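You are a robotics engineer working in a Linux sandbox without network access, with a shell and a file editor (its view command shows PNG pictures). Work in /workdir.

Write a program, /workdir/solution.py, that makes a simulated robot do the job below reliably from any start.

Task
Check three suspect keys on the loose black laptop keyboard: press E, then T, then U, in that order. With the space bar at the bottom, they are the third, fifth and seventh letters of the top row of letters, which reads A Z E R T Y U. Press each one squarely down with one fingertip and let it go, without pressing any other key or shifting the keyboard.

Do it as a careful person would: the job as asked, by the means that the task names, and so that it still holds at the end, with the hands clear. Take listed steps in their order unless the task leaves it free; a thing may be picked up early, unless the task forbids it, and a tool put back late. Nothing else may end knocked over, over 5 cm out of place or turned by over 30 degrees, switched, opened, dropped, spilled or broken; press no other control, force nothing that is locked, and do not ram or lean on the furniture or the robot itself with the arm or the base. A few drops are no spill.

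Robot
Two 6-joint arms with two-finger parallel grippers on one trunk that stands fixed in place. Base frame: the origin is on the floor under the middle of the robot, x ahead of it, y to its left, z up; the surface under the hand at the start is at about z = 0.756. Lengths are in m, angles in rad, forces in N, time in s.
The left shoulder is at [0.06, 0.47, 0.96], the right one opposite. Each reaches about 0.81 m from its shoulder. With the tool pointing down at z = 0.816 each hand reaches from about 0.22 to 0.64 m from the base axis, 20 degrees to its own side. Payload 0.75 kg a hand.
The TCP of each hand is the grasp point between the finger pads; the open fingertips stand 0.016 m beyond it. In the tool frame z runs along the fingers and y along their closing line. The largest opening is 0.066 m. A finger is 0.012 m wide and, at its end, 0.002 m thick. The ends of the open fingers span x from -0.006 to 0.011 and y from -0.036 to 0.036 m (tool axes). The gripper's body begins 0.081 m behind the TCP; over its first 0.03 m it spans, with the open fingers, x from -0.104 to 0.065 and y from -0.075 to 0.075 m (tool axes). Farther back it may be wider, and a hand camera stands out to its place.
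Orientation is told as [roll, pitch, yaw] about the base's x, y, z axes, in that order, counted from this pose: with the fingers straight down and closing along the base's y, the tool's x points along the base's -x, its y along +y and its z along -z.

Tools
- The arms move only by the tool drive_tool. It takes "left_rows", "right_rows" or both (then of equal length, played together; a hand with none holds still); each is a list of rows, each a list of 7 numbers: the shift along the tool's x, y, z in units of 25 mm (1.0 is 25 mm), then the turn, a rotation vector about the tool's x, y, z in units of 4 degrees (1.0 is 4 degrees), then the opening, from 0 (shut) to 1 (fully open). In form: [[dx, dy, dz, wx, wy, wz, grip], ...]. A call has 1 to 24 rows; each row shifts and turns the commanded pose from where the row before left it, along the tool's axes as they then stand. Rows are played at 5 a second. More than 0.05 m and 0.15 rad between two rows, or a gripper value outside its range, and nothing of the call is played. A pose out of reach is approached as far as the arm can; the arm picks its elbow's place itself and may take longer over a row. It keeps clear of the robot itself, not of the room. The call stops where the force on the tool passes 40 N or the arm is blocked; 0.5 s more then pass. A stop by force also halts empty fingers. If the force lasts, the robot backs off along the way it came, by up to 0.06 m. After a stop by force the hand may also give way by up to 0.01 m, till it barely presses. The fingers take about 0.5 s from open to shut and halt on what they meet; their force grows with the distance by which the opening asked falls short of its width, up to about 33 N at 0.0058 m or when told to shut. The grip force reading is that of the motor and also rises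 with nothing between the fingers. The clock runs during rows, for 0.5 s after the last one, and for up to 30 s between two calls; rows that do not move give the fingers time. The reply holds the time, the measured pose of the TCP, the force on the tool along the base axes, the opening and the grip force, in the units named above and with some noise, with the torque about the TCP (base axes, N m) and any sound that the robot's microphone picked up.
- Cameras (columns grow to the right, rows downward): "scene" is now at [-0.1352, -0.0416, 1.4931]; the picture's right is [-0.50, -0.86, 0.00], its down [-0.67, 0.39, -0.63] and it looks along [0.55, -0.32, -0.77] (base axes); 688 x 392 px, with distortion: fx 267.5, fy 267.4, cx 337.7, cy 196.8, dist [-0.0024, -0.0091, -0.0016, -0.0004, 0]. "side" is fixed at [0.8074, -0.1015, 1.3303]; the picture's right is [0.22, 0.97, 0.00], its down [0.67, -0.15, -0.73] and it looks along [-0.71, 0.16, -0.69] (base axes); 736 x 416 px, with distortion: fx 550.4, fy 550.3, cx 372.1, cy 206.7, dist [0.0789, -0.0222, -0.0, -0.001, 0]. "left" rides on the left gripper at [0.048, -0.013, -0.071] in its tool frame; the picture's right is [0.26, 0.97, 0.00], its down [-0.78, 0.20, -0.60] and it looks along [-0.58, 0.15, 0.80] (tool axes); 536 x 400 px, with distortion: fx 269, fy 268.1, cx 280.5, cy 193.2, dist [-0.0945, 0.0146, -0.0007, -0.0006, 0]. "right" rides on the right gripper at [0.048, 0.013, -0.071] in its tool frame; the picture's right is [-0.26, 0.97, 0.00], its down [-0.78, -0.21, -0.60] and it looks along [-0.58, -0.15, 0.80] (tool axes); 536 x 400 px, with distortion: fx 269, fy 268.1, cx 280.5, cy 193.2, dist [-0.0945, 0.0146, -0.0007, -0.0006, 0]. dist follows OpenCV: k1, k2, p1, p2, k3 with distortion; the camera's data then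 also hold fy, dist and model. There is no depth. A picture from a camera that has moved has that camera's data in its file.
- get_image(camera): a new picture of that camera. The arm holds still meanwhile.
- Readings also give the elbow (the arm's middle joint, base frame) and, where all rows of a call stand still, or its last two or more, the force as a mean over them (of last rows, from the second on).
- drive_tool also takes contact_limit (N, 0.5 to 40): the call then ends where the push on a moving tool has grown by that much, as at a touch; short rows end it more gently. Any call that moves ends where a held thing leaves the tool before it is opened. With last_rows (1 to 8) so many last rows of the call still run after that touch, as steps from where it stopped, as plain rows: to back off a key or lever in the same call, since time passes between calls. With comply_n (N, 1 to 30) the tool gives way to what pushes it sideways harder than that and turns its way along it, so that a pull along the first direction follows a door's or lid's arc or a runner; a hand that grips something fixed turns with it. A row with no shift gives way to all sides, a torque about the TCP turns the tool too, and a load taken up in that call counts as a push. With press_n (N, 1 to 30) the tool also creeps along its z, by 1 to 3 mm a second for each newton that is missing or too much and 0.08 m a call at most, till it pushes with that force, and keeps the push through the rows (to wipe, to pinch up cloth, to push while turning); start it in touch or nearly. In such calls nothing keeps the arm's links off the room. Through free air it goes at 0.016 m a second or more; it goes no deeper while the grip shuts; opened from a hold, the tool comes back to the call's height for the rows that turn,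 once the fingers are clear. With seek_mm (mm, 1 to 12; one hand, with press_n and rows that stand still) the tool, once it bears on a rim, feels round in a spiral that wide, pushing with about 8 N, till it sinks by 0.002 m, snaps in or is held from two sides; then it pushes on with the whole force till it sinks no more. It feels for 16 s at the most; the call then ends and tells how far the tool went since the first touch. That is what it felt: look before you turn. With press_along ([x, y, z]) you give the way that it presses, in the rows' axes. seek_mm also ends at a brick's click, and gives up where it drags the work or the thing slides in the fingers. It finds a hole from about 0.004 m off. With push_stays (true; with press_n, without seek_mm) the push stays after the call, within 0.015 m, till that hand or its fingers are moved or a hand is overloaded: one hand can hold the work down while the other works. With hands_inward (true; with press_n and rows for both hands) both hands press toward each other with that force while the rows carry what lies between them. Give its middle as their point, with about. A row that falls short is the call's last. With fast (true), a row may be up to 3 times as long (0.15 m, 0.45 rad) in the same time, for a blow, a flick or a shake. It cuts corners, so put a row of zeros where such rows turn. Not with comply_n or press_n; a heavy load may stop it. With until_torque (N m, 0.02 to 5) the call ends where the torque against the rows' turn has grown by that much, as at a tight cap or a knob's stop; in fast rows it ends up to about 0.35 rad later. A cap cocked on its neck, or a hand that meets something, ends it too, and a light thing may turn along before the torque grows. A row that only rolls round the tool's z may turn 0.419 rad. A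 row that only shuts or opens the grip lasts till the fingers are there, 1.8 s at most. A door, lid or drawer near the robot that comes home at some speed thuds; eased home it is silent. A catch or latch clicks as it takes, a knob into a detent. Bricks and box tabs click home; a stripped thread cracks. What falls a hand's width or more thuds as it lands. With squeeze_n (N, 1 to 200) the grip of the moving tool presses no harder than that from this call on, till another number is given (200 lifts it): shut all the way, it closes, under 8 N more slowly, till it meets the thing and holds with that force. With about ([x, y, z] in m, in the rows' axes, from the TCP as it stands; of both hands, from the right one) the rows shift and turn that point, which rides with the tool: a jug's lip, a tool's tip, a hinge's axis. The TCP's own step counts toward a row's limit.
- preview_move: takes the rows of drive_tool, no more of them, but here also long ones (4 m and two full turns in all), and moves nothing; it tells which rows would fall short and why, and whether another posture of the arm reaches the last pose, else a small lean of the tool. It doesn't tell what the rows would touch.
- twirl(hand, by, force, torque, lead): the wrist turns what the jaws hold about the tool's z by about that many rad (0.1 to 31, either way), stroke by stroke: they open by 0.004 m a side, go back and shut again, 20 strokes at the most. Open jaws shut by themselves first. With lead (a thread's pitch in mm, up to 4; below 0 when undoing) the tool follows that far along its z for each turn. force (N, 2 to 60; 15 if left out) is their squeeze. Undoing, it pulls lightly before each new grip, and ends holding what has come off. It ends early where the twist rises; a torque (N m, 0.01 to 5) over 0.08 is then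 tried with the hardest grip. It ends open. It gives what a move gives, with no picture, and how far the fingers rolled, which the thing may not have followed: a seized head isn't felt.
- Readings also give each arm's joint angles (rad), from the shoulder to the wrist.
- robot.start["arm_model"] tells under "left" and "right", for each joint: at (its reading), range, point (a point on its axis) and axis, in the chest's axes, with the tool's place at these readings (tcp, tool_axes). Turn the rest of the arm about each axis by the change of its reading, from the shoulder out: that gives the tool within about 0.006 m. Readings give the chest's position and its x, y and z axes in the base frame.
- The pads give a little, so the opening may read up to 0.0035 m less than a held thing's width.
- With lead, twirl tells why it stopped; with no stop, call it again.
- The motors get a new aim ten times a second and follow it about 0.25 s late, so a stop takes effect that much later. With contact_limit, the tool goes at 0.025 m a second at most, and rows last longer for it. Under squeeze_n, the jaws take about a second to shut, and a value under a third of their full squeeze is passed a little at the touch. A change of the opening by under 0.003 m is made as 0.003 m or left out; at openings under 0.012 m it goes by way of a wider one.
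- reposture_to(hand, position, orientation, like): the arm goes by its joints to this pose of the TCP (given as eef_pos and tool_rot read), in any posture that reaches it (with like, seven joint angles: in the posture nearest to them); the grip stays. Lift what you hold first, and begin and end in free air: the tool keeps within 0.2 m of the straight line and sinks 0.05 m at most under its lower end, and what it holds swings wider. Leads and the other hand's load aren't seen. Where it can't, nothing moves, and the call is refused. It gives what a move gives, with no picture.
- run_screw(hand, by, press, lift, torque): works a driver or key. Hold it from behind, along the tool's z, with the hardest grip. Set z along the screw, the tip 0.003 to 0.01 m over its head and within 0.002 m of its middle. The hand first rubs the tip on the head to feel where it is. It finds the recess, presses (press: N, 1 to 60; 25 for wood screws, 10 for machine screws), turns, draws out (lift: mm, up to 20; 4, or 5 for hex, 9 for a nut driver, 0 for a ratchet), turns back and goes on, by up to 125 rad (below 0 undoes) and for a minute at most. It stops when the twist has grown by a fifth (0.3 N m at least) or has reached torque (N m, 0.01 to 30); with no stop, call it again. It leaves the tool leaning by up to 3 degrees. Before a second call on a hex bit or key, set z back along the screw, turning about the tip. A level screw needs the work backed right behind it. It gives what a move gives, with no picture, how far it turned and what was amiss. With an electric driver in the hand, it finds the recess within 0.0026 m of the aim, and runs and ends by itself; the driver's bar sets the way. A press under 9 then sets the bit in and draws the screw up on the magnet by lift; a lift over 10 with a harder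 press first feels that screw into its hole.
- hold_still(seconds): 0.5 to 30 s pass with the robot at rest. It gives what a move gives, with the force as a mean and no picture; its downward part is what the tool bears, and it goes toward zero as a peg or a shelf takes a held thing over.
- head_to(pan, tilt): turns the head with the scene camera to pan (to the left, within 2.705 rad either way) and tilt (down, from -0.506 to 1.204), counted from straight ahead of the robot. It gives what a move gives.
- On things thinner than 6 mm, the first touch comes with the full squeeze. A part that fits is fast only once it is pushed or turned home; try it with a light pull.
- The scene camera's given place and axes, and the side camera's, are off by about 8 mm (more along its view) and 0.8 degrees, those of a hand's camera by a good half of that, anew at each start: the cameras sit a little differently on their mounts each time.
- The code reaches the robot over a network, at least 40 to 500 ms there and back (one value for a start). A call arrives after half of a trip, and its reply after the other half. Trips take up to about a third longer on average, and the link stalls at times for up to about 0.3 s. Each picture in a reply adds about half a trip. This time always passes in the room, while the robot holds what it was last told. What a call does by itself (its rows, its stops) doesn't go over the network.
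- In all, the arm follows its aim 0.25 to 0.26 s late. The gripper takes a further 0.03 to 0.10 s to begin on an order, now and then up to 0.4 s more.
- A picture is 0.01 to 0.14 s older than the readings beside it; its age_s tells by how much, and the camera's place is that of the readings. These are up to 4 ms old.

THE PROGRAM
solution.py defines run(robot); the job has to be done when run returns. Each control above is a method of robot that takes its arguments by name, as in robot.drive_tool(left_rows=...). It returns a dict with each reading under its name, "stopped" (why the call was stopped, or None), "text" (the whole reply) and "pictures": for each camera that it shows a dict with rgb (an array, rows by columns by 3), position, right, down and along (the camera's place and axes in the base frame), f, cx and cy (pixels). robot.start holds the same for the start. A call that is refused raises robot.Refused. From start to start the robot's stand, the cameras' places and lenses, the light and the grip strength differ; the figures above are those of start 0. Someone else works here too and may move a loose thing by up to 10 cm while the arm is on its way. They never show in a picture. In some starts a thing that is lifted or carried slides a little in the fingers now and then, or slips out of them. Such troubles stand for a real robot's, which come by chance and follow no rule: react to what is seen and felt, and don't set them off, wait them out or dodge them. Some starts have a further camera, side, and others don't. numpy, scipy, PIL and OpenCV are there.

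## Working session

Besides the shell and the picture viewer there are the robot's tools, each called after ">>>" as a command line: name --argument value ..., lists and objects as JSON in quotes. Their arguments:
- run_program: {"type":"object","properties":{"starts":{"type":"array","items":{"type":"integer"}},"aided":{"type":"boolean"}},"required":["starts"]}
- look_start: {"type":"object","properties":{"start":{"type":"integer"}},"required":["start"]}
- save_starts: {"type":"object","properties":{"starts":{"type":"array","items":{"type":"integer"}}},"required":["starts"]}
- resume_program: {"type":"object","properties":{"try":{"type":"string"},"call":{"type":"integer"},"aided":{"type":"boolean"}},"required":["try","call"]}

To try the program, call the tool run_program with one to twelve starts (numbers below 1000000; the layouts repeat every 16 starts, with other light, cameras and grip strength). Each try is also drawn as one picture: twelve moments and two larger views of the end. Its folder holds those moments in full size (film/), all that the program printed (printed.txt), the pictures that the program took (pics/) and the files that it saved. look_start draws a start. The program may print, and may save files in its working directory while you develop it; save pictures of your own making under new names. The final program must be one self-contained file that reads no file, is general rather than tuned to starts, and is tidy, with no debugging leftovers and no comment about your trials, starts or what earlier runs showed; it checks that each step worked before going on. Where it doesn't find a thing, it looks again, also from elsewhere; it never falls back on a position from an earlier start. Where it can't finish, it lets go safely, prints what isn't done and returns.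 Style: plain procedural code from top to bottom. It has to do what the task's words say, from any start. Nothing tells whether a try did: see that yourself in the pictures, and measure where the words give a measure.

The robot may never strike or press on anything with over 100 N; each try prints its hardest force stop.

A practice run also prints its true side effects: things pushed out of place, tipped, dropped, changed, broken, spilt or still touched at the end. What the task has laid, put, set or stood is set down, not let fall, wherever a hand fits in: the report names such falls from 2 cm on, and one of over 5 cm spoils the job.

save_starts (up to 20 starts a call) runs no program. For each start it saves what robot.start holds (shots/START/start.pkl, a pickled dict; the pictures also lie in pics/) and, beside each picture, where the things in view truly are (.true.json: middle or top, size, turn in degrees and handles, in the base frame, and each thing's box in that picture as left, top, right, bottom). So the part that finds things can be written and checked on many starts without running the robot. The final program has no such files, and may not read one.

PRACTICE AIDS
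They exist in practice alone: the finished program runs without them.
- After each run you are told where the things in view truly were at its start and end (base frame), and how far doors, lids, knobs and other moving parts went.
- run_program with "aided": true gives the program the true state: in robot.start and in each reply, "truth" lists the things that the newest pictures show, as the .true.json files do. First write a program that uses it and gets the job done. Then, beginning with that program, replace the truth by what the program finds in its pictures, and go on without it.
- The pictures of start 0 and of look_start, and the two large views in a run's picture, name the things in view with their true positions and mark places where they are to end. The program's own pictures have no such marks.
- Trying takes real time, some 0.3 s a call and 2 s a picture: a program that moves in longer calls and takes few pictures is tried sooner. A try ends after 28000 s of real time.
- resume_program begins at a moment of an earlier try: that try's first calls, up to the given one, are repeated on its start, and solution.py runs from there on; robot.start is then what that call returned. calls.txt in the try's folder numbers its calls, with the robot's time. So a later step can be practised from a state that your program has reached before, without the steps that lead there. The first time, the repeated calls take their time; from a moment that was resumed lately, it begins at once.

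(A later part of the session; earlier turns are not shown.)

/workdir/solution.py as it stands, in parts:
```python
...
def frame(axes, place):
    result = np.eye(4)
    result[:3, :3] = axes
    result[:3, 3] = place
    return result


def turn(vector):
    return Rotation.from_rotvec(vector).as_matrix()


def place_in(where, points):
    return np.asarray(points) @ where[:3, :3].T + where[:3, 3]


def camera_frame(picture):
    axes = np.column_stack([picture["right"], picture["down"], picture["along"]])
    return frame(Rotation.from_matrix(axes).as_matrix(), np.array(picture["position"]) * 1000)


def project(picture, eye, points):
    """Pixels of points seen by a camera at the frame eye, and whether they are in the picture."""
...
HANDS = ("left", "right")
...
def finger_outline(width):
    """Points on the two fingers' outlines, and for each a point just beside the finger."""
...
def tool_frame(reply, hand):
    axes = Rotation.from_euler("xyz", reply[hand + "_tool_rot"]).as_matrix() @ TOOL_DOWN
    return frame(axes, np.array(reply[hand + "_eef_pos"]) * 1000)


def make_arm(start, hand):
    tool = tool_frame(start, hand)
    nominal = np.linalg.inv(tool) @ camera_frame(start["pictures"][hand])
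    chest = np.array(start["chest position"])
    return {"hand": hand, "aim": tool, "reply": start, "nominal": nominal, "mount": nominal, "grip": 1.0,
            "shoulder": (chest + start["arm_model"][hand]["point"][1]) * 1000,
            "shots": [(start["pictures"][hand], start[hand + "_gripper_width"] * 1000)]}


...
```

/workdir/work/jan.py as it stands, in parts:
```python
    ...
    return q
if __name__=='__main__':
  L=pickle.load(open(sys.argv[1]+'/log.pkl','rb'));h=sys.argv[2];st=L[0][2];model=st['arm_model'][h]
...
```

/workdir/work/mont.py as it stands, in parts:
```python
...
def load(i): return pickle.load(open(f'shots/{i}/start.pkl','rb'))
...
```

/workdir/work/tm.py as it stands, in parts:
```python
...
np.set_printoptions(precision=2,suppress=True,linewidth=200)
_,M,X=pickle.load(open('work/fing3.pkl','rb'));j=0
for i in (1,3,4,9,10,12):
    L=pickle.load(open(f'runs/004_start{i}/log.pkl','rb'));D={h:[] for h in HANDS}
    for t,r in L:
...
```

View /workdir/work/m_side_0.png

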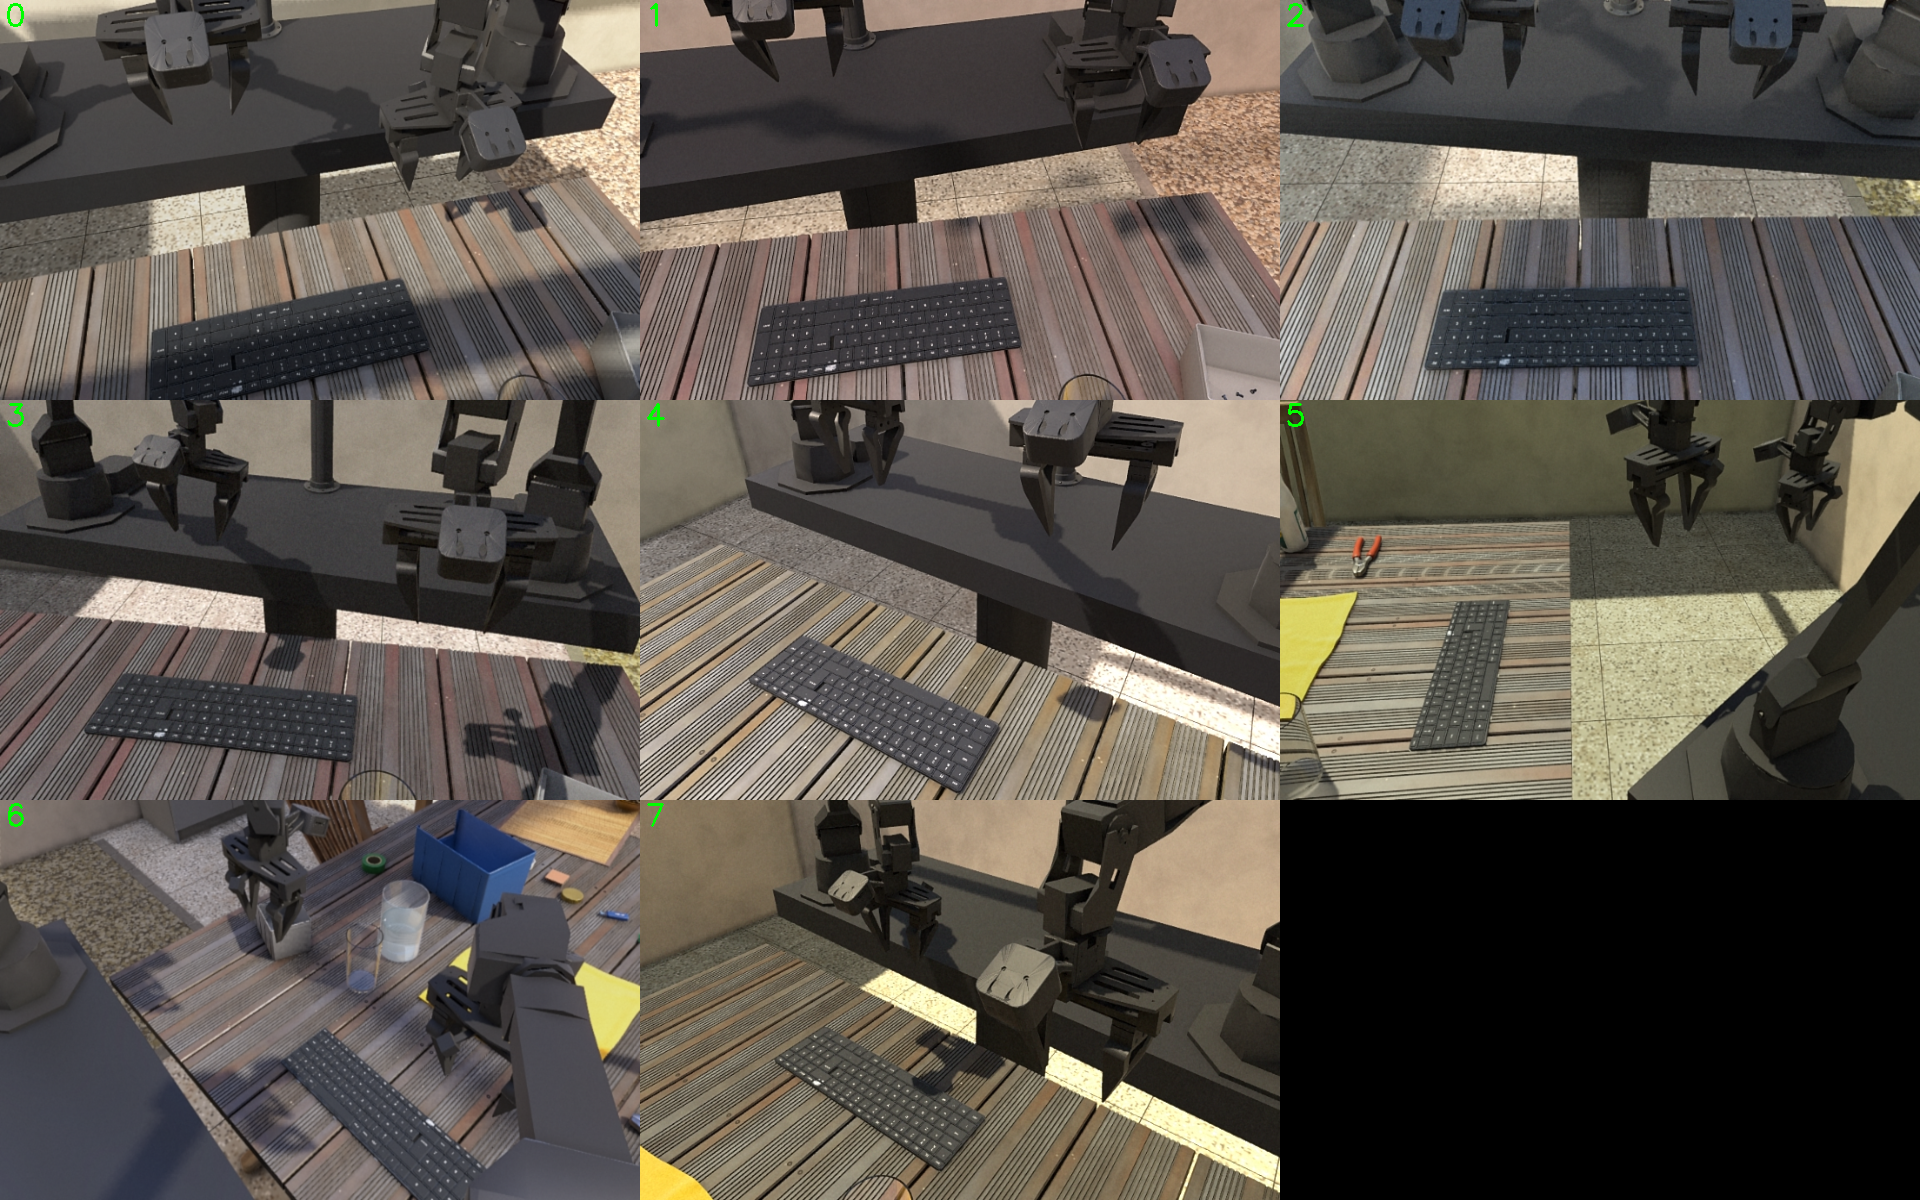

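```bash
cd /workdir && cat > work/tm2.py <<'E'
import sys,pickle,time; sys.path.insert(0,'.')
from solution import *
np.set_printoptions(precision=1,suppress=True,linewidth=220,floatmode='fixed',sign=' ')
def edge_strength(picture, width, mount, shifts, blur):
    points, ways = finger_outline(width)
    tangent = project(picture, mount, points + 0.1 * ways)[0] - project(picture, mount, points)[0]
    normal = tangent[:, ::-1] * [-1, 1] / np.linalg.norm(tangent, axis=1, keepdims=True) * 1.4 * blur
    pixels = project(picture, mount, points - shifts[:, None])[0]
    image = np.sqrt(cv2.GaussianBlur(picture["rgb"].astype(np.float32), (0, 0), blur) + 10)
    outside, inside = (cv2.remap(image, (pixels + side * normal).astype(np.float32), None, cv2.INTER_LINEAR, borderMode=cv2.BORDER_REPLICATE) for side in (1, -1))
    d=outside-inside
    if MODE==0: return np.tanh(d.mean(2)/1.5).mean(1)
    if MODE==1:
        return np.tanh(np.linalg.norm(d,axis=2)/2).mean(1)
    n=np.linalg.norm(d,axis=2,keepdims=True); d=d/np.sqrt(n*n+SAT**2)
    segs=np.split(d,[16,22,38,54,60],axis=1)
    if MODE==2: return sum(np.linalg.norm(s.sum(1),axis=1) for s in segs)/76
    if MODE==3: return sum(np.linalg.norm(s.sum(1),axis=1) for s in np.split(d,2,axis=1))/76
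    if MODE==4: return sum(np.linalg.norm(s.sum(1),axis=1) for s in segs)/76+0.3*d.mean(axis=(1,2))*1.7
def find(shots, nominal):
    best = np.zeros(3)
    for span, step, blur in ((9, 1.0, 1.5), (1.5, 0.25, 0.7)):
        ticks = np.arange(-span, span + step / 2, step)
        shifts = best + np.stack(np.meshgrid(ticks, ticks, ticks), axis=-1).reshape(-1, 3)
        s = np.mean([edge_strength(picture, width, nominal, shifts, blur) for picture, width in shots], axis=0)
        index = (s-PRIOR*(shifts**2).sum(1)).argmax()
        best = shifts[index]
    return frame(nominal[:3, :3], nominal[:3, 3] + best), s[index]
_,M,X=pickle.load(open('work/fing3.pkl','rb'));j=0
cases=[]
for i in (1,3,4,9,10,12):
    L=pickle.load(open(f'runs/004_start{i}/log.pkl','rb'));D={h:[] for h in HANDS}
    for t,r in L:
        if t.endswith('pic'):
            h=list(r['pictures'])[0]; D[h].append((r['pictures'][h],last[h+'_gripper_width']*1000))
        else: last=r
    for h in HANDS:
        a=make_arm(L[0][1],h);true=frame(M[h][1]@turn(np.radians(X[j,3:])),M[h][0]+X[j,:3]);j+=1
        cases.append((i,h,a,true,D[h]))
if __name__=='__main__':
 for MODE,SAT,PRIOR in ((0,1.5,0),(1,1.5,.0005),(2,1.5,.0005),(3,1.5,.0005),(4,1.5,.0005),(2,.7,.0005),(4,.7,.0005)):
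  print('MODE',MODE,SAT,PRIOR); t=time.time()
  for i,h,a,true,D in cases:
    tip=np.array([3.75,20.8*(1 if h=='left' else -1),16]);out=[]
    for S in (a['shots'],[D[1]],[D[7]],a['shots']+[D[6]],a['shots']+[D[3],D[7]],a['shots']+[D[0],D[1],D[7]],D[1::3],D[6:9]):
        m,c=find(S,a['nominal']);out.append('%4.1f/%.2f'%(np.linalg.norm(place_in(true@np.linalg.inv(m),tip)-tip),c))
    print('%2d'%i,h[0],' | '.join(out))
  print('%.0fs'%(time.time()-t))
E
python3 work/tm2.py
```

```text
MODE 0 1.5 0
 1 l  0.3/0.84 |  0.1/0.87 |  0.4/0.78 |  0.3/0.80 |  0.3/0.81 |  0.4/0.83 |  0.4/0.84 |  0.1/0.75
 1 r  0.3/0.90 |  0.5/0.90 |  0.5/0.89 |  0.3/0.90 |  0.2/0.85 |  0.5/0.91 |  0.5/0.89 |  0.5/0.88
 3 l  0.7/0.85 |  0.6/0.85 |  0.9/0.62 |  0.9/0.70 |  0.6/0.73 |  0.6/0.78 |  0.6/0.75 |  0.7/0.62
 3 r  0.3/0.86 |  0.6/0.87 |  0.5/0.90 |  0.3/0.89 |  0.3/0.86 |  0.4/0.88 |  0.6/0.89 |  0.5/0.90
 4 l  4.7/0.65 |  0.2/0.91 |  0.4/0.70 |  0.2/0.70 |  0.4/0.73 |  0.4/0.79 |  0.2/0.80 |  0.2/0.68
 4 r  0.4/0.74 |  0.2/0.84 |  0.2/0.91 |  0.4/0.81 |  0.4/0.82 |  0.2/0.85 |  0.4/0.87 |  0.4/0.86
 9 l 11.2/0.33 |  6.5/0.29 |  0.3/0.41 |  0.2/0.42 |  0.3/0.40 |  0.5/0.30 | 12.5/0.29 |  0.3/0.47
 9 r  6.4/0.56 |  0.9/0.78 |  0.9/0.73 |  0.8/0.61 |  0.9/0.56 |  0.8/0.67 |  0.9/0.68 |  0.9/0.69
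10 l  0.6/0.85 |  0.2/0.87 |  1.2/0.74 |  0.6/0.83 |  0.6/0.83 |  0.6/0.82 |  0.6/0.82 |  0.6/0.78
10 r  0.4/0.82 |  0.1/0.96 |  1.2/0.91 |  0.3/0.85 |  0.4/0.77 |  0.2/0.90 |  0.1/0.89 |  1.0/0.89
12 l  0.3/0.86 |  0.3/0.46 |  0.3/0.90 |  0.3/0.87 |  0.3/0.81 |  0.3/0.62 |  0.3/0.73 |  0.3/0.87
12 r  0.2/0.84 |  0.7/0.66 |  0.5/0.92 |  0.2/0.89 |  0.2/0.87 |  0.7/0.77 |  0.2/0.81 |  0.1/0.93
13s
MODE 1 1.5 0.0005
 1 l  0.4/0.90 |  0.8/0.93 |  0.4/0.85 |  0.3/0.87 |  0.3/0.87 |  0.4/0.89 |  0.4/0.90 |  0.4/0.83
 1 r  0.3/0.94 |  0.5/0.95 |  0.5/0.94 |  0.2/0.95 |  0.3/0.91 |  0.5/0.95 |  0.5/0.94 |  0.2/0.94
 3 l  0.6/0.91 |  0.6/0.92 |  1.2/0.77 |  0.7/0.80 |  0.6/0.84 |  0.5/0.87 |  0.5/0.86 |  0.6/0.74
 3 r  0.3/0.92 |  0.6/0.94 |  0.6/0.96 |  0.3/0.95 |  0.4/0.92 |  0.6/0.94 |  0.6/0.95 |  0.3/0.95
 4 l  0.4/0.85 |  1.0/0.96 |  0.2/0.79 |  0.2/0.83 |  0.4/0.83 |  0.4/0.88 |  0.4/0.88 |  0.2/0.79
 4 r  0.7/0.81 |  0.2/0.89 |  0.2/0.95 |  0.4/0.87 |  0.3/0.88 |  0.4/0.90 |  0.2/0.92 |  0.2/0.93
 9 l  0.6/0.49 |  6.6/0.47 |  0.3/0.53 |  0.3/0.59 |  0.3/0.57 |  0.3/0.50 |  0.3/0.49 |  0.3/0.60
 9 r  0.8/0.71 |  0.9/0.83 |  0.9/0.81 |  0.6/0.77 |  0.5/0.71 |  0.4/0.78 |  0.9/0.76 |  0.6/0.79
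10 l  0.9/0.92 |  1.3/0.92 |  0.3/0.84 |  0.6/0.91 |  0.4/0.90 |  0.6/0.90 |  0.4/0.90 |  0.3/0.87
10 r  0.4/0.88 |  0.1/0.98 |  0.4/0.96 |  0.3/0.91 |  0.2/0.88 |  0.1/0.94 |  0.1/0.94 |  0.4/0.95
12 l  0.5/0.93 |  0.3/0.60 |  0.3/0.95 |  0.3/0.93 |  0.5/0.90 |  0.3/0.74 |  0.3/0.81 |  0.8/0.92
12 r  0.2/0.91 |  0.7/0.74 |  0.7/0.97 |  0.2/0.94 |  0.2/0.93 |  0.2/0.84 |  0.7/0.87 |  0.5/0.97
13s
MODE 2 1.5 0.0005
 1 l  0.4/0.86 |  0.1/0.91 |  0.4/0.85 |  0.3/0.84 |  0.3/0.85 |  0.4/0.87 |  0.4/0.88 |  0.1/0.82
 1 r  0.3/0.93 |  0.7/0.91 |  0.5/0.92 |  0.3/0.92 |  0.4/0.89 |  0.5/0.93 |  0.5/0.92 |  0.5/0.92
 3 l  0.7/0.89 |  0.6/0.91 |  0.5/0.75 |  0.7/0.80 |  0.6/0.83 |  0.6/0.85 |  0.6/0.84 |  0.6/0.74
 3 r  0.5/0.90 |  0.6/0.90 |  0.8/0.93 |  0.3/0.92 |  0.4/0.89 |  0.4/0.91 |  0.4/0.92 |  0.5/0.93
 4 l  4.7/0.75 |  0.8/0.92 |  1.2/0.75 |  0.2/0.74 |  0.4/0.78 |  0.4/0.83 |  1.0/0.84 |  0.2/0.74
 4 r  0.7/0.80 |  0.6/0.87 |  0.2/0.93 |  0.4/0.84 |  0.3/0.87 |  0.4/0.88 |  0.2/0.90 |  0.2/0.90
 9 l  2.2/0.38 |  6.5/0.43 |  0.3/0.54 |  0.3/0.54 |  0.3/0.52 |  0.3/0.45 |  0.3/0.47 |  0.3/0.61
 9 r  5.8/0.60 |  1.1/0.83 |  0.9/0.81 |  0.4/0.67 |  0.9/0.66 |  0.4/0.74 |  0.9/0.76 |  0.9/0.77
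10 l  0.6/0.88 |  2.2/0.87 |  0.9/0.77 |  0.6/0.85 |  0.6/0.86 |  0.6/0.85 |  1.2/0.83 |  1.2/0.80
10 r  0.4/0.88 |  0.1/0.96 |  0.4/0.94 |  0.3/0.90 |  0.2/0.86 |  0.2/0.92 |  0.1/0.91 |  0.4/0.93
12 l  0.5/0.89 |  2.0/0.52 |  0.3/0.93 |  0.3/0.89 |  0.5/0.85 |  0.3/0.68 |  0.3/0.77 |  0.3/0.90
12 r  0.5/0.89 |  0.7/0.70 |  0.5/0.93 |  0.2/0.91 |  0.3/0.90 |  0.7/0.81 |  0.5/0.84 |  0.1/0.94
17s
MODE 3 1.5 0.0005
 1 l  0.4/0.86 |  0.1/0.91 |  0.4/0.85 |  0.3/0.84 |  0.3/0.85 |  0.4/0.87 |  0.4/0.88 |  0.1/0.82
 1 r  0.3/0.93 |  0.7/0.90 |  0.5/0.92 |  0.3/0.92 |  0.4/0.89 |  0.5/0.93 |  0.5/0.92 |  0.5/0.92
 3 l  0.7/0.89 |  0.6/0.90 |  1.0/0.67 |  0.9/0.75 |  0.6/0.79 |  0.7/0.82 |  0.7/0.80 |  0.8/0.68
 3 r  0.3/0.90 |  0.6/0.90 |  0.8/0.93 |  0.3/0.92 |  0.4/0.89 |  0.4/0.91 |  0.4/0.92 |  0.5/0.93
 4 l  4.7/0.75 |  0.8/0.92 |  1.2/0.74 |  0.2/0.73 |  0.4/0.77 |  0.4/0.82 |  1.0/0.84 |  0.2/0.74
 4 r  0.7/0.80 |  0.6/0.87 |  0.2/0.93 |  0.4/0.84 |  0.3/0.87 |  0.4/0.88 |  0.2/0.90 |  0.2/0.90
 9 l 10.7/0.41 |  6.6/0.36 |  0.1/0.53 |  0.3/0.53 |  0.3/0.51 |  0.3/0.40 |  0.1/0.41 |  0.3/0.60
 9 r  6.2/0.58 |  1.1/0.83 |  0.9/0.81 |  0.7/0.66 |  0.9/0.65 |  0.4/0.73 |  0.9/0.76 |  0.9/0.76
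10 l  0.6/0.88 |  2.2/0.87 |  0.7/0.77 |  0.6/0.85 |  0.6/0.85 |  0.6/0.84 |  1.2/0.83 |  1.2/0.80
10 r  0.4/0.88 |  0.1/0.96 |  0.4/0.94 |  0.3/0.90 |  0.4/0.79 |  0.2/0.92 |  0.1/0.91 |  0.4/0.93
12 l  0.5/0.89 |  2.0/0.52 |  0.3/0.93 |  0.3/0.89 |  0.5/0.83 |  0.5/0.68 |  0.3/0.77 |  0.3/0.90
12 r  0.5/0.89 |  0.7/0.70 |  0.5/0.93 |  0.2/0.91 |  0.3/0.90 |  0.7/0.81 |  0.5/0.84 |  0.1/0.94
16s
MODE 4 1.5 0.0005
 1 l  0.4/1.11 |  0.1/1.17 |  0.4/1.10 |  0.3/1.08 |  0.3/1.10 |  0.4/1.13 |  0.4/1.14 |  0.1/1.06
 1 r  0.3/1.20 |  0.7/1.17 |  0.5/1.19 |  0.3/1.19 |  0.4/1.15 |  0.5/1.20 |  0.5/1.19 |  0.5/1.19
 3 l  0.7/1.15 |  0.6/1.17 |  0.5/0.93 |  0.7/1.01 |  0.6/1.06 |  0.6/1.09 |  0.6/1.07 |  0.6/0.93
 3 r  0.5/1.17 |  0.6/1.17 |  0.8/1.20 |  0.3/1.19 |  0.4/1.15 |  0.4/1.18 |  0.4/1.19 |  0.5/1.20
 4 l  4.7/0.97 |  0.8/1.19 |  1.2/0.97 |  0.2/0.95 |  0.4/1.00 |  0.4/1.07 |  0.4/1.09 |  0.2/0.96
 4 r  0.7/1.04 |  0.6/1.12 |  0.2/1.21 |  0.3/1.09 |  0.3/1.12 |  0.4/1.14 |  0.2/1.17 |  0.2/1.16
 9 l 10.7/0.54 |  6.8/0.52 |  0.1/0.69 |  0.2/0.68 |  0.3/0.66 |  0.3/0.56 |  0.3/0.57 |  0.3/0.78
 9 r  6.4/0.76 |  1.1/1.08 |  0.9/1.05 |  0.5/0.86 |  0.9/0.85 |  0.4/0.95 |  0.9/0.98 |  0.9/0.99
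10 l  0.6/1.14 |  1.3/1.16 |  0.9/1.00 |  0.6/1.10 |  0.6/1.11 |  0.6/1.10 |  1.2/1.08 |  1.2/1.03
10 r  0.4/1.14 |  0.1/1.24 |  0.4/1.22 |  0.3/1.16 |  0.2/1.09 |  0.2/1.20 |  0.1/1.17 |  0.4/1.20
12 l  0.5/1.15 |  2.0/0.67 |  0.3/1.21 |  0.3/1.15 |  0.3/1.09 |  0.3/0.88 |  0.3/0.99 |  0.3/1.16
12 r  0.5/1.15 |  0.7/0.91 |  0.5/1.20 |  0.2/1.18 |  0.3/1.17 |  0.7/1.05 |  0.5/1.09 |  0.1/1.22
17s
MODE 2 0.7 0.0005
 1 l  0.8/0.91 |  0.1/0.97 |  0.6/0.95 |  0.8/0.91 |  0.2/0.92 |  0.1/0.94 |  0.6/0.95 |  0.8/0.92
 1 r  0.3/0.98 |  0.7/0.94 |  0.5/0.98 |  0.7/0.97 |  0.4/0.95 |  0.5/0.97 |  1.0/0.96 |  1.2/0.97
 3 l  0.7/0.96 |  0.9/0.97 |  0.5/0.86 |  0.6/0.89 |  0.6/0.92 |  0.7/0.93 |  0.6/0.92 |  0.5/0.85
 3 r  0.8/0.97 |  1.1/0.96 |  0.4/0.98 |  0.5/0.98 |  0.8/0.95 |  0.8/0.97 |  0.6/0.97 |  0.4/0.98
 4 l  4.7/0.87 |  1.4/0.98 |  0.8/0.83 |  0.4/0.80 |  0.4/0.85 |  0.4/0.88 |  1.2/0.91 |  0.4/0.83
 4 r  0.9/0.89 |  1.4/0.93 |  0.5/0.98 |  0.8/0.91 |  0.4/0.94 |  0.7/0.94 |  0.4/0.96 |  0.7/0.95
 9 l  2.2/0.53 |  6.3/0.60 |  0.1/0.70 |  0.3/0.68 |  0.3/0.66 |  0.3/0.60 |  0.3/0.63 |  0.3/0.76
 9 r  0.6/0.66 |  1.1/0.93 |  1.4/0.91 |  0.6/0.76 |  0.7/0.78 |  0.6/0.83 |  0.8/0.88 |  0.9/0.86
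10 l  0.6/0.93 |  2.2/0.94 |  0.9/0.84 |  0.9/0.89 |  1.2/0.89 |  1.7/0.89 |  2.2/0.88 |  1.2/0.86
10 r  0.3/0.96 |  0.2/0.99 |  0.4/0.98 |  0.3/0.96 |  0.5/0.93 |  0.3/0.98 |  0.4/0.95 |  1.0/0.98
12 l  0.5/0.94 |  2.0/0.66 |  0.3/0.98 |  0.3/0.93 |  0.5/0.90 |  0.7/0.78 |  0.3/0.84 |  0.4/0.95
12 r  0.8/0.96 |  0.7/0.78 |  0.3/0.97 |  1.2/0.96 |  1.0/0.96 |  1.0/0.88 |  0.9/0.90 |  0.3/0.98
17s
MODE 4 0.7 0.0005
 1 l  0.8/1.18 |  0.1/1.25 |  0.6/1.22 |  0.8/1.18 |  0.2/1.19 |  0.1/1.22 |  0.6/1.23 |  0.6/1.18
 1 r  0.3/1.27 |  0.7/1.21 |  0.2/1.27 |  0.7/1.25 |  0.4/1.23 |  0.5/1.26 |  1.0/1.25 |  1.2/1.26
 3 l  0.7/1.24 |  0.6/1.26 |  0.5/1.05 |  0.7/1.11 |  0.6/1.17 |  0.7/1.19 |  0.6/1.17 |  0.6/1.06
 3 r  0.8/1.26 |  1.1/1.24 |  0.4/1.27 |  0.5/1.27 |  0.8/1.23 |  0.8/1.26 |  0.6/1.26 |  0.4/1.26
 4 l  4.7/1.13 |  1.4/1.26 |  0.8/1.07 |  0.4/1.03 |  0.4/1.09 |  0.4/1.14 |  0.3/1.18 |  0.4/1.07
 4 r  0.9/1.15 |  1.4/1.20 |  0.2/1.27 |  0.8/1.18 |  0.4/1.22 |  0.4/1.21 |  0.4/1.24 |  0.7/1.23
 9 l 11.2/0.70 |  6.8/0.71 |  0.1/0.90 |  0.5/0.86 |  0.3/0.83 |  0.6/0.73 |  0.3/0.75 |  0.3/0.98
 9 r  5.8/0.82 |  1.1/1.19 |  1.4/1.18 |  0.6/0.96 |  0.9/0.98 |  0.5/1.06 |  0.8/1.14 |  0.9/1.11
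10 l  0.6/1.20 |  2.2/1.22 |  0.9/1.08 |  0.9/1.15 |  1.2/1.15 |  1.7/1.14 |  2.3/1.14 |  1.2/1.12
10 r  0.3/1.24 |  0.2/1.28 |  0.4/1.27 |  0.3/1.25 |  0.3/1.17 |  0.3/1.26 |  0.4/1.22 |  1.0/1.27
12 l  0.5/1.21 |  2.0/0.85 |  0.3/1.27 |  0.3/1.20 |  0.5/1.16 |  0.7/1.00 |  0.3/1.08 |  0.4/1.23
12 r  0.8/1.25 |  0.7/1.01 |  0.3/1.26 |  1.2/1.25 |  1.0/1.25 |  1.0/1.14 |  0.9/1.16 |  0.3/1.27
17s
```

```bash
cd /workdir && python3 - <<'E'
import pickle,numpy as np,sys
sys.path.insert(0,'.')
from solution import *
np.set_printoptions(precision=2,suppress=True,linewidth=200)
L=pickle.load(open('runs/005_start0/log.pkl','rb'))
a=make_arm(L[0][2],'left')
for n,k,r in L[1:30]:
    if n=='drive_tool': last=r
    else:
        p=r['pictures']['left'];T=camera_frame(p)@np.linalg.inv(a['nominal'])
        print(last['clock'],r.get('clock'),(T-tool_frame(last,'left'))[:3,3],np.degrees(Rotation.from_matrix(T[:3,:3]@tool_frame(last,'left')[:3,:3].T).as_rotvec()))
print(r.keys(), {k:v for k,v in p.items() if k!='rgb'}, r['text']); print(last['text'])
for i in (9,3):
  L=pickle.load(open(f'runs/004_start{i}/log.pkl','rb'))
  for t,r in L:
    if t.endswith('pic'):
        h=list(r['pictures'])[0]; print(t,h,last['clock'],np.array(r['pictures'][h]['position'])*1000,np.array(last[h+'_eef_pos'])*1000,last[h+'_joint angles'])
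    else: last=r
E
```

```text
5.8 None [ 0.81 -0.58  0.51] [-0.07 -0.16  0.07]
8.4 None [ 0.02 -0.23  0.4 ] [-0.03  0.04  0.06]
10.5 None [ 0.12 -0.19 -1.06] [-0.01  0.01  0.03]
13.9 None [ 0.23 -0.01  0.04] [-0.06 -0.07  0.07]
16.6 None [0.24 0.06 0.26] [ 0.04 -0.06 -0.01]
19.9 None [ 0.03 -0.32  0.23] [ 0.01 -0.08  0.09]
23.4 None [-0.05  0.02  0.32] [-0.02 -0.08  0.03]
25.1 None [ 0.23 -0.06 -0.07] [ 0.01 -0.06 -0.  ]
26.5 None [ 0.07 -0.01  0.43] [-0.03 -0.09  0.01]
28.0 None [-0.04 -0.21  0.23] [-0.03 -0.08  0.01]
29.5 None [ 0.05 -0.39  0.14] [-0.   -0.07 -0.01]
30.9 None [-0.26 -0.09  0.05] [-0.03 -0.1   0.09]
32.6 None [0.13 0.11 0.46] [-0.03  0.01 -0.01]
36.8 None [0.24 0.16 0.13] [ 0.01 -0.01  0.07]
dict_keys(['stopped', 'text', 'taken', 'pictures']) {'position': array([ 0.44, -0.03,  0.87]), 'right': array([-0.81,  0.53, -0.24]), 'down': array([0.35, 0.78, 0.52]), 'along': array([ 0.47,  0.33, -0.82]), 'f': 269.0, 'cx': 280.5, 'cy': 193.2, 'fy': 268.1, 'dist': array([-0.09,  0.01, -0.  , -0.  ,  0.  ]), 'model': 'radial', 'age_s': 0.041} taken
clock: 36.8
left_eef_pos: [0.4752, -0.0011, 0.7982]
left_tool_rot: [-0.259, 0.009, 0.721]
left_wrist_force: [13.2, -15.3, -0.5]
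left_moment: [0.3, 0.33, 0.05]
left_gripper_width: 0.04
left_finger_force: 0.1
left_joint angles: [0.845, 1.019, 0.0, 0.806, 0.012, 1.058, 1.562]
left_elbow: [0.25, 0.2562, 1.067]
right_eef_pos: [0.3025, -0.3259, 1.0281]
right_tool_rot: [0.002, 0.005, -0.004]
right_wrist_force: [11.1, 8.1, 2.8]
right_moment: [0.08, -0.31, -0.02]
right_gripper_width: 0.066
right_finger_force: 0.0
right_joint angles: [0.532, -0.243, 0.0, 1.941, 0.005, 1.449, 0.534]
right_elbow: [0.0479, -0.4772, 1.2662]
left joints allow a turn about the tool's z of: [4.538, -1.396]
chest position: [0.0001, 0.0001, 0.9601]
chest axes: [[1.0, 0.0, 0.0], [0.0, 1.0, 0.0], [0.0, 0.0, 1.0]]
head pan, tilt: [-0.525, 0.885]
grippic left 4.8 [ 404.1   90.5 1037.5] [460.6 124.1 981.6] [0.801, 0.541, 0.0, 1.068, -0.243, 1.422, 1.168]
grippic left 6.7 [ 403.8   89.7 1037.5] [460.3 123.6 981.4] [0.803, 0.545, 0.0, 1.066, -0.243, 1.426, 1.176]
grippic left 8.4 [ 403.8   89.7 1037.5] [460.3 123.6 981.4] [0.803, 0.545, 0.0, 1.066, -0.243, 1.426, 1.176]
grippic left 11.5 [ 373.4  263.6 1014.3] [421.9 259.3 942.7] [0.527, 0.265, 0.0, 1.616, 0.002, 1.276, 0.18]
grippic left 13.4 [ 372.9  263.9 1014.4] [421.  259.7 943. ] [0.527, 0.265, 0.0, 1.616, 0.002, 1.281, 0.18]
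grippic left 15.3 [ 373.   263.8 1014.5] [421.5 259.9 943.3] [0.527, 0.264, 0.0, 1.616, 0.0, 1.279, 0.18]
grippic left 19.0 [390.8   4.9 972.2] [429.5  34.  900.7] [0.869, 0.686, 0.0, 1.08, -0.005, 1.168, 1.562]
grippic left 20.9 [391.3   4.  972.3] [430.   33.6 900.8] [0.871, 0.688, 0.0, 1.075, -0.012, 1.171, 1.574]
grippic left 22.8 [391.2   3.9 972.4] [429.8  33.5 901.1] [0.871, 0.689, 0.0, 1.072, -0.01, 1.175, 1.574]
grippic right 28.2 [ 402.7  -88.3 1040.9] [ 459.7 -121.   984.4] [0.805, 0.538, 0.0, 1.065, -0.232, 1.421, 1.171]
grippic right 30.1 [ 402.8  -88.3 1040.9] [ 459.8 -121.1  984.5] [0.805, 0.538, 0.0, 1.065, -0.234, 1.421, 1.171]
grippic right 32.0 [ 402.8  -88.1 1040.6] [ 459.9 -121.2  984.5] [0.805, 0.538, 0.0, 1.065, -0.236, 1.421, 1.171]
grippic right 35.1 [ 371.7 -263.2 1014.1] [ 419.7 -258.4  941.9] [0.527, 0.264, 0.0, 1.62, 0.01, 1.278, 0.171]
grippic right 37.0 [ 371.7 -263.2 1014.1] [ 419.7 -258.4  941.9] [0.527, 0.264, 0.0, 1.62, 0.01, 1.278, 0.171]
grippic right 38.9 [ 371.7 -263.2 1014.1] [ 419.7 -258.4  941.9] [0.527, 0.264, 0.0, 1.62, 0.01, 1.278, 0.171]
grippic right 42.6 [391.3  -3.6 977.6] [429.8 -32.1 905.7] [0.867, 0.682, 0.0, 1.072, 0.005, 1.171, 1.56]
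grippic right 44.5 [392.   -2.6 978.1] [430.8 -30.9 906. ] [0.867, 0.686, 0.0, 1.065, 0.005, 1.171, 1.56]
grippic right 46.4 [392.1  -2.4 977.4] [431.  -31.  905.5] [0.869, 0.686, 0.0, 1.065, 0.0, 1.171, 1.564]
grippic left 5.0 [ 402.6   87.8 1039. ] [459.4 121.2 983.3] [0.808, 0.55, 0.0, 1.051, -0.243, 1.438, 1.173]
grippic left 6.9 [ 402.5   87.4 1038.9] [459.4 121.2 983.5] [0.808, 0.55, 0.0, 1.051, -0.246, 1.438, 1.175]
grippic left 8.8 [ 402.5   87.3 1038.5] [459.5 121.1 983.6] [0.81, 0.55, 0.0, 1.051, -0.25, 1.438, 1.176]
grippic left 12.0 [ 371.5  263.2 1013.1] [419.7 259.4 941.4] [0.532, 0.265, 0.0, 1.621, -0.005, 1.278, 0.183]
grippic left 13.9 [ 371.5  263.2 1013.1] [419.7 259.4 941.4] [0.532, 0.265, 0.0, 1.621, -0.005, 1.278, 0.183]
grippic left 15.8 [ 371.5  263.2 1013.1] [419.7 259.4 941.4] [0.532, 0.265, 0.0, 1.621, -0.005, 1.278, 0.183]
grippic left 19.5 [391.3   3.3 972.6] [429.9  32.7 901.4] [0.871, 0.691, 0.0, 1.068, -0.007, 1.175, 1.571]
grippic left 21.4 [391.8   3.  972.8] [430.3  32.2 901.5] [0.871, 0.691, 0.0, 1.068, -0.007, 1.171, 1.571]
grippic left 23.4 [392.3   2.2 972.7] [430.9  31.8 901.1] [0.871, 0.698, 0.0, 1.056, -0.007, 1.182, 1.571]
grippic right 28.9 [ 403.1  -87.2 1039.9] [ 459.3 -121.3  983.4] [0.803, 0.546, 0.0, 1.052, -0.23, 1.435, 1.173]
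grippic right 30.8 [ 403.1  -87.5 1039.6] [ 459.3 -121.3  983.5] [0.805, 0.546, 0.0, 1.052, -0.234, 1.435, 1.175]
grippic right 32.8 [ 403.1  -87.4 1039.8] [ 459.4 -121.3  983.6] [0.805, 0.546, 0.0, 1.052, -0.236, 1.435, 1.175]
grippic right 35.9 [ 372.6 -262.2 1014.6] [ 420.6 -257.7  942.7] [0.527, 0.265, 0.0, 1.614, 0.009, 1.281, 0.18]
grippic right 37.8 [ 372.9 -263.6 1014.7] [ 420.5 -259.1  942.7] [0.524, 0.264, 0.0, 1.616, 0.012, 1.281, 0.173]
grippic right 39.8 [ 373.  -263.8 1014.7] [ 420.6 -259.4  942.7] [0.524, 0.264, 0.0, 1.616, 0.01, 1.281, 0.173]
grippic right 43.5 [391.2  -2.9 975.3] [429.1 -31.5 903.3] [0.869, 0.689, 0.0, 1.068, 0.007, 1.176, 1.564]
grippic right 45.4 [391.5  -2.9 975.3] [429.5 -31.4 903.3] [0.869, 0.689, 0.0, 1.066, 0.007, 1.175, 1.564]
grippic right 47.5 [391.2  -2.7 975.5] [429.1 -31.1 903.3] [0.869, 0.689, 0.0, 1.068, 0.009, 1.175, 1.564]
```

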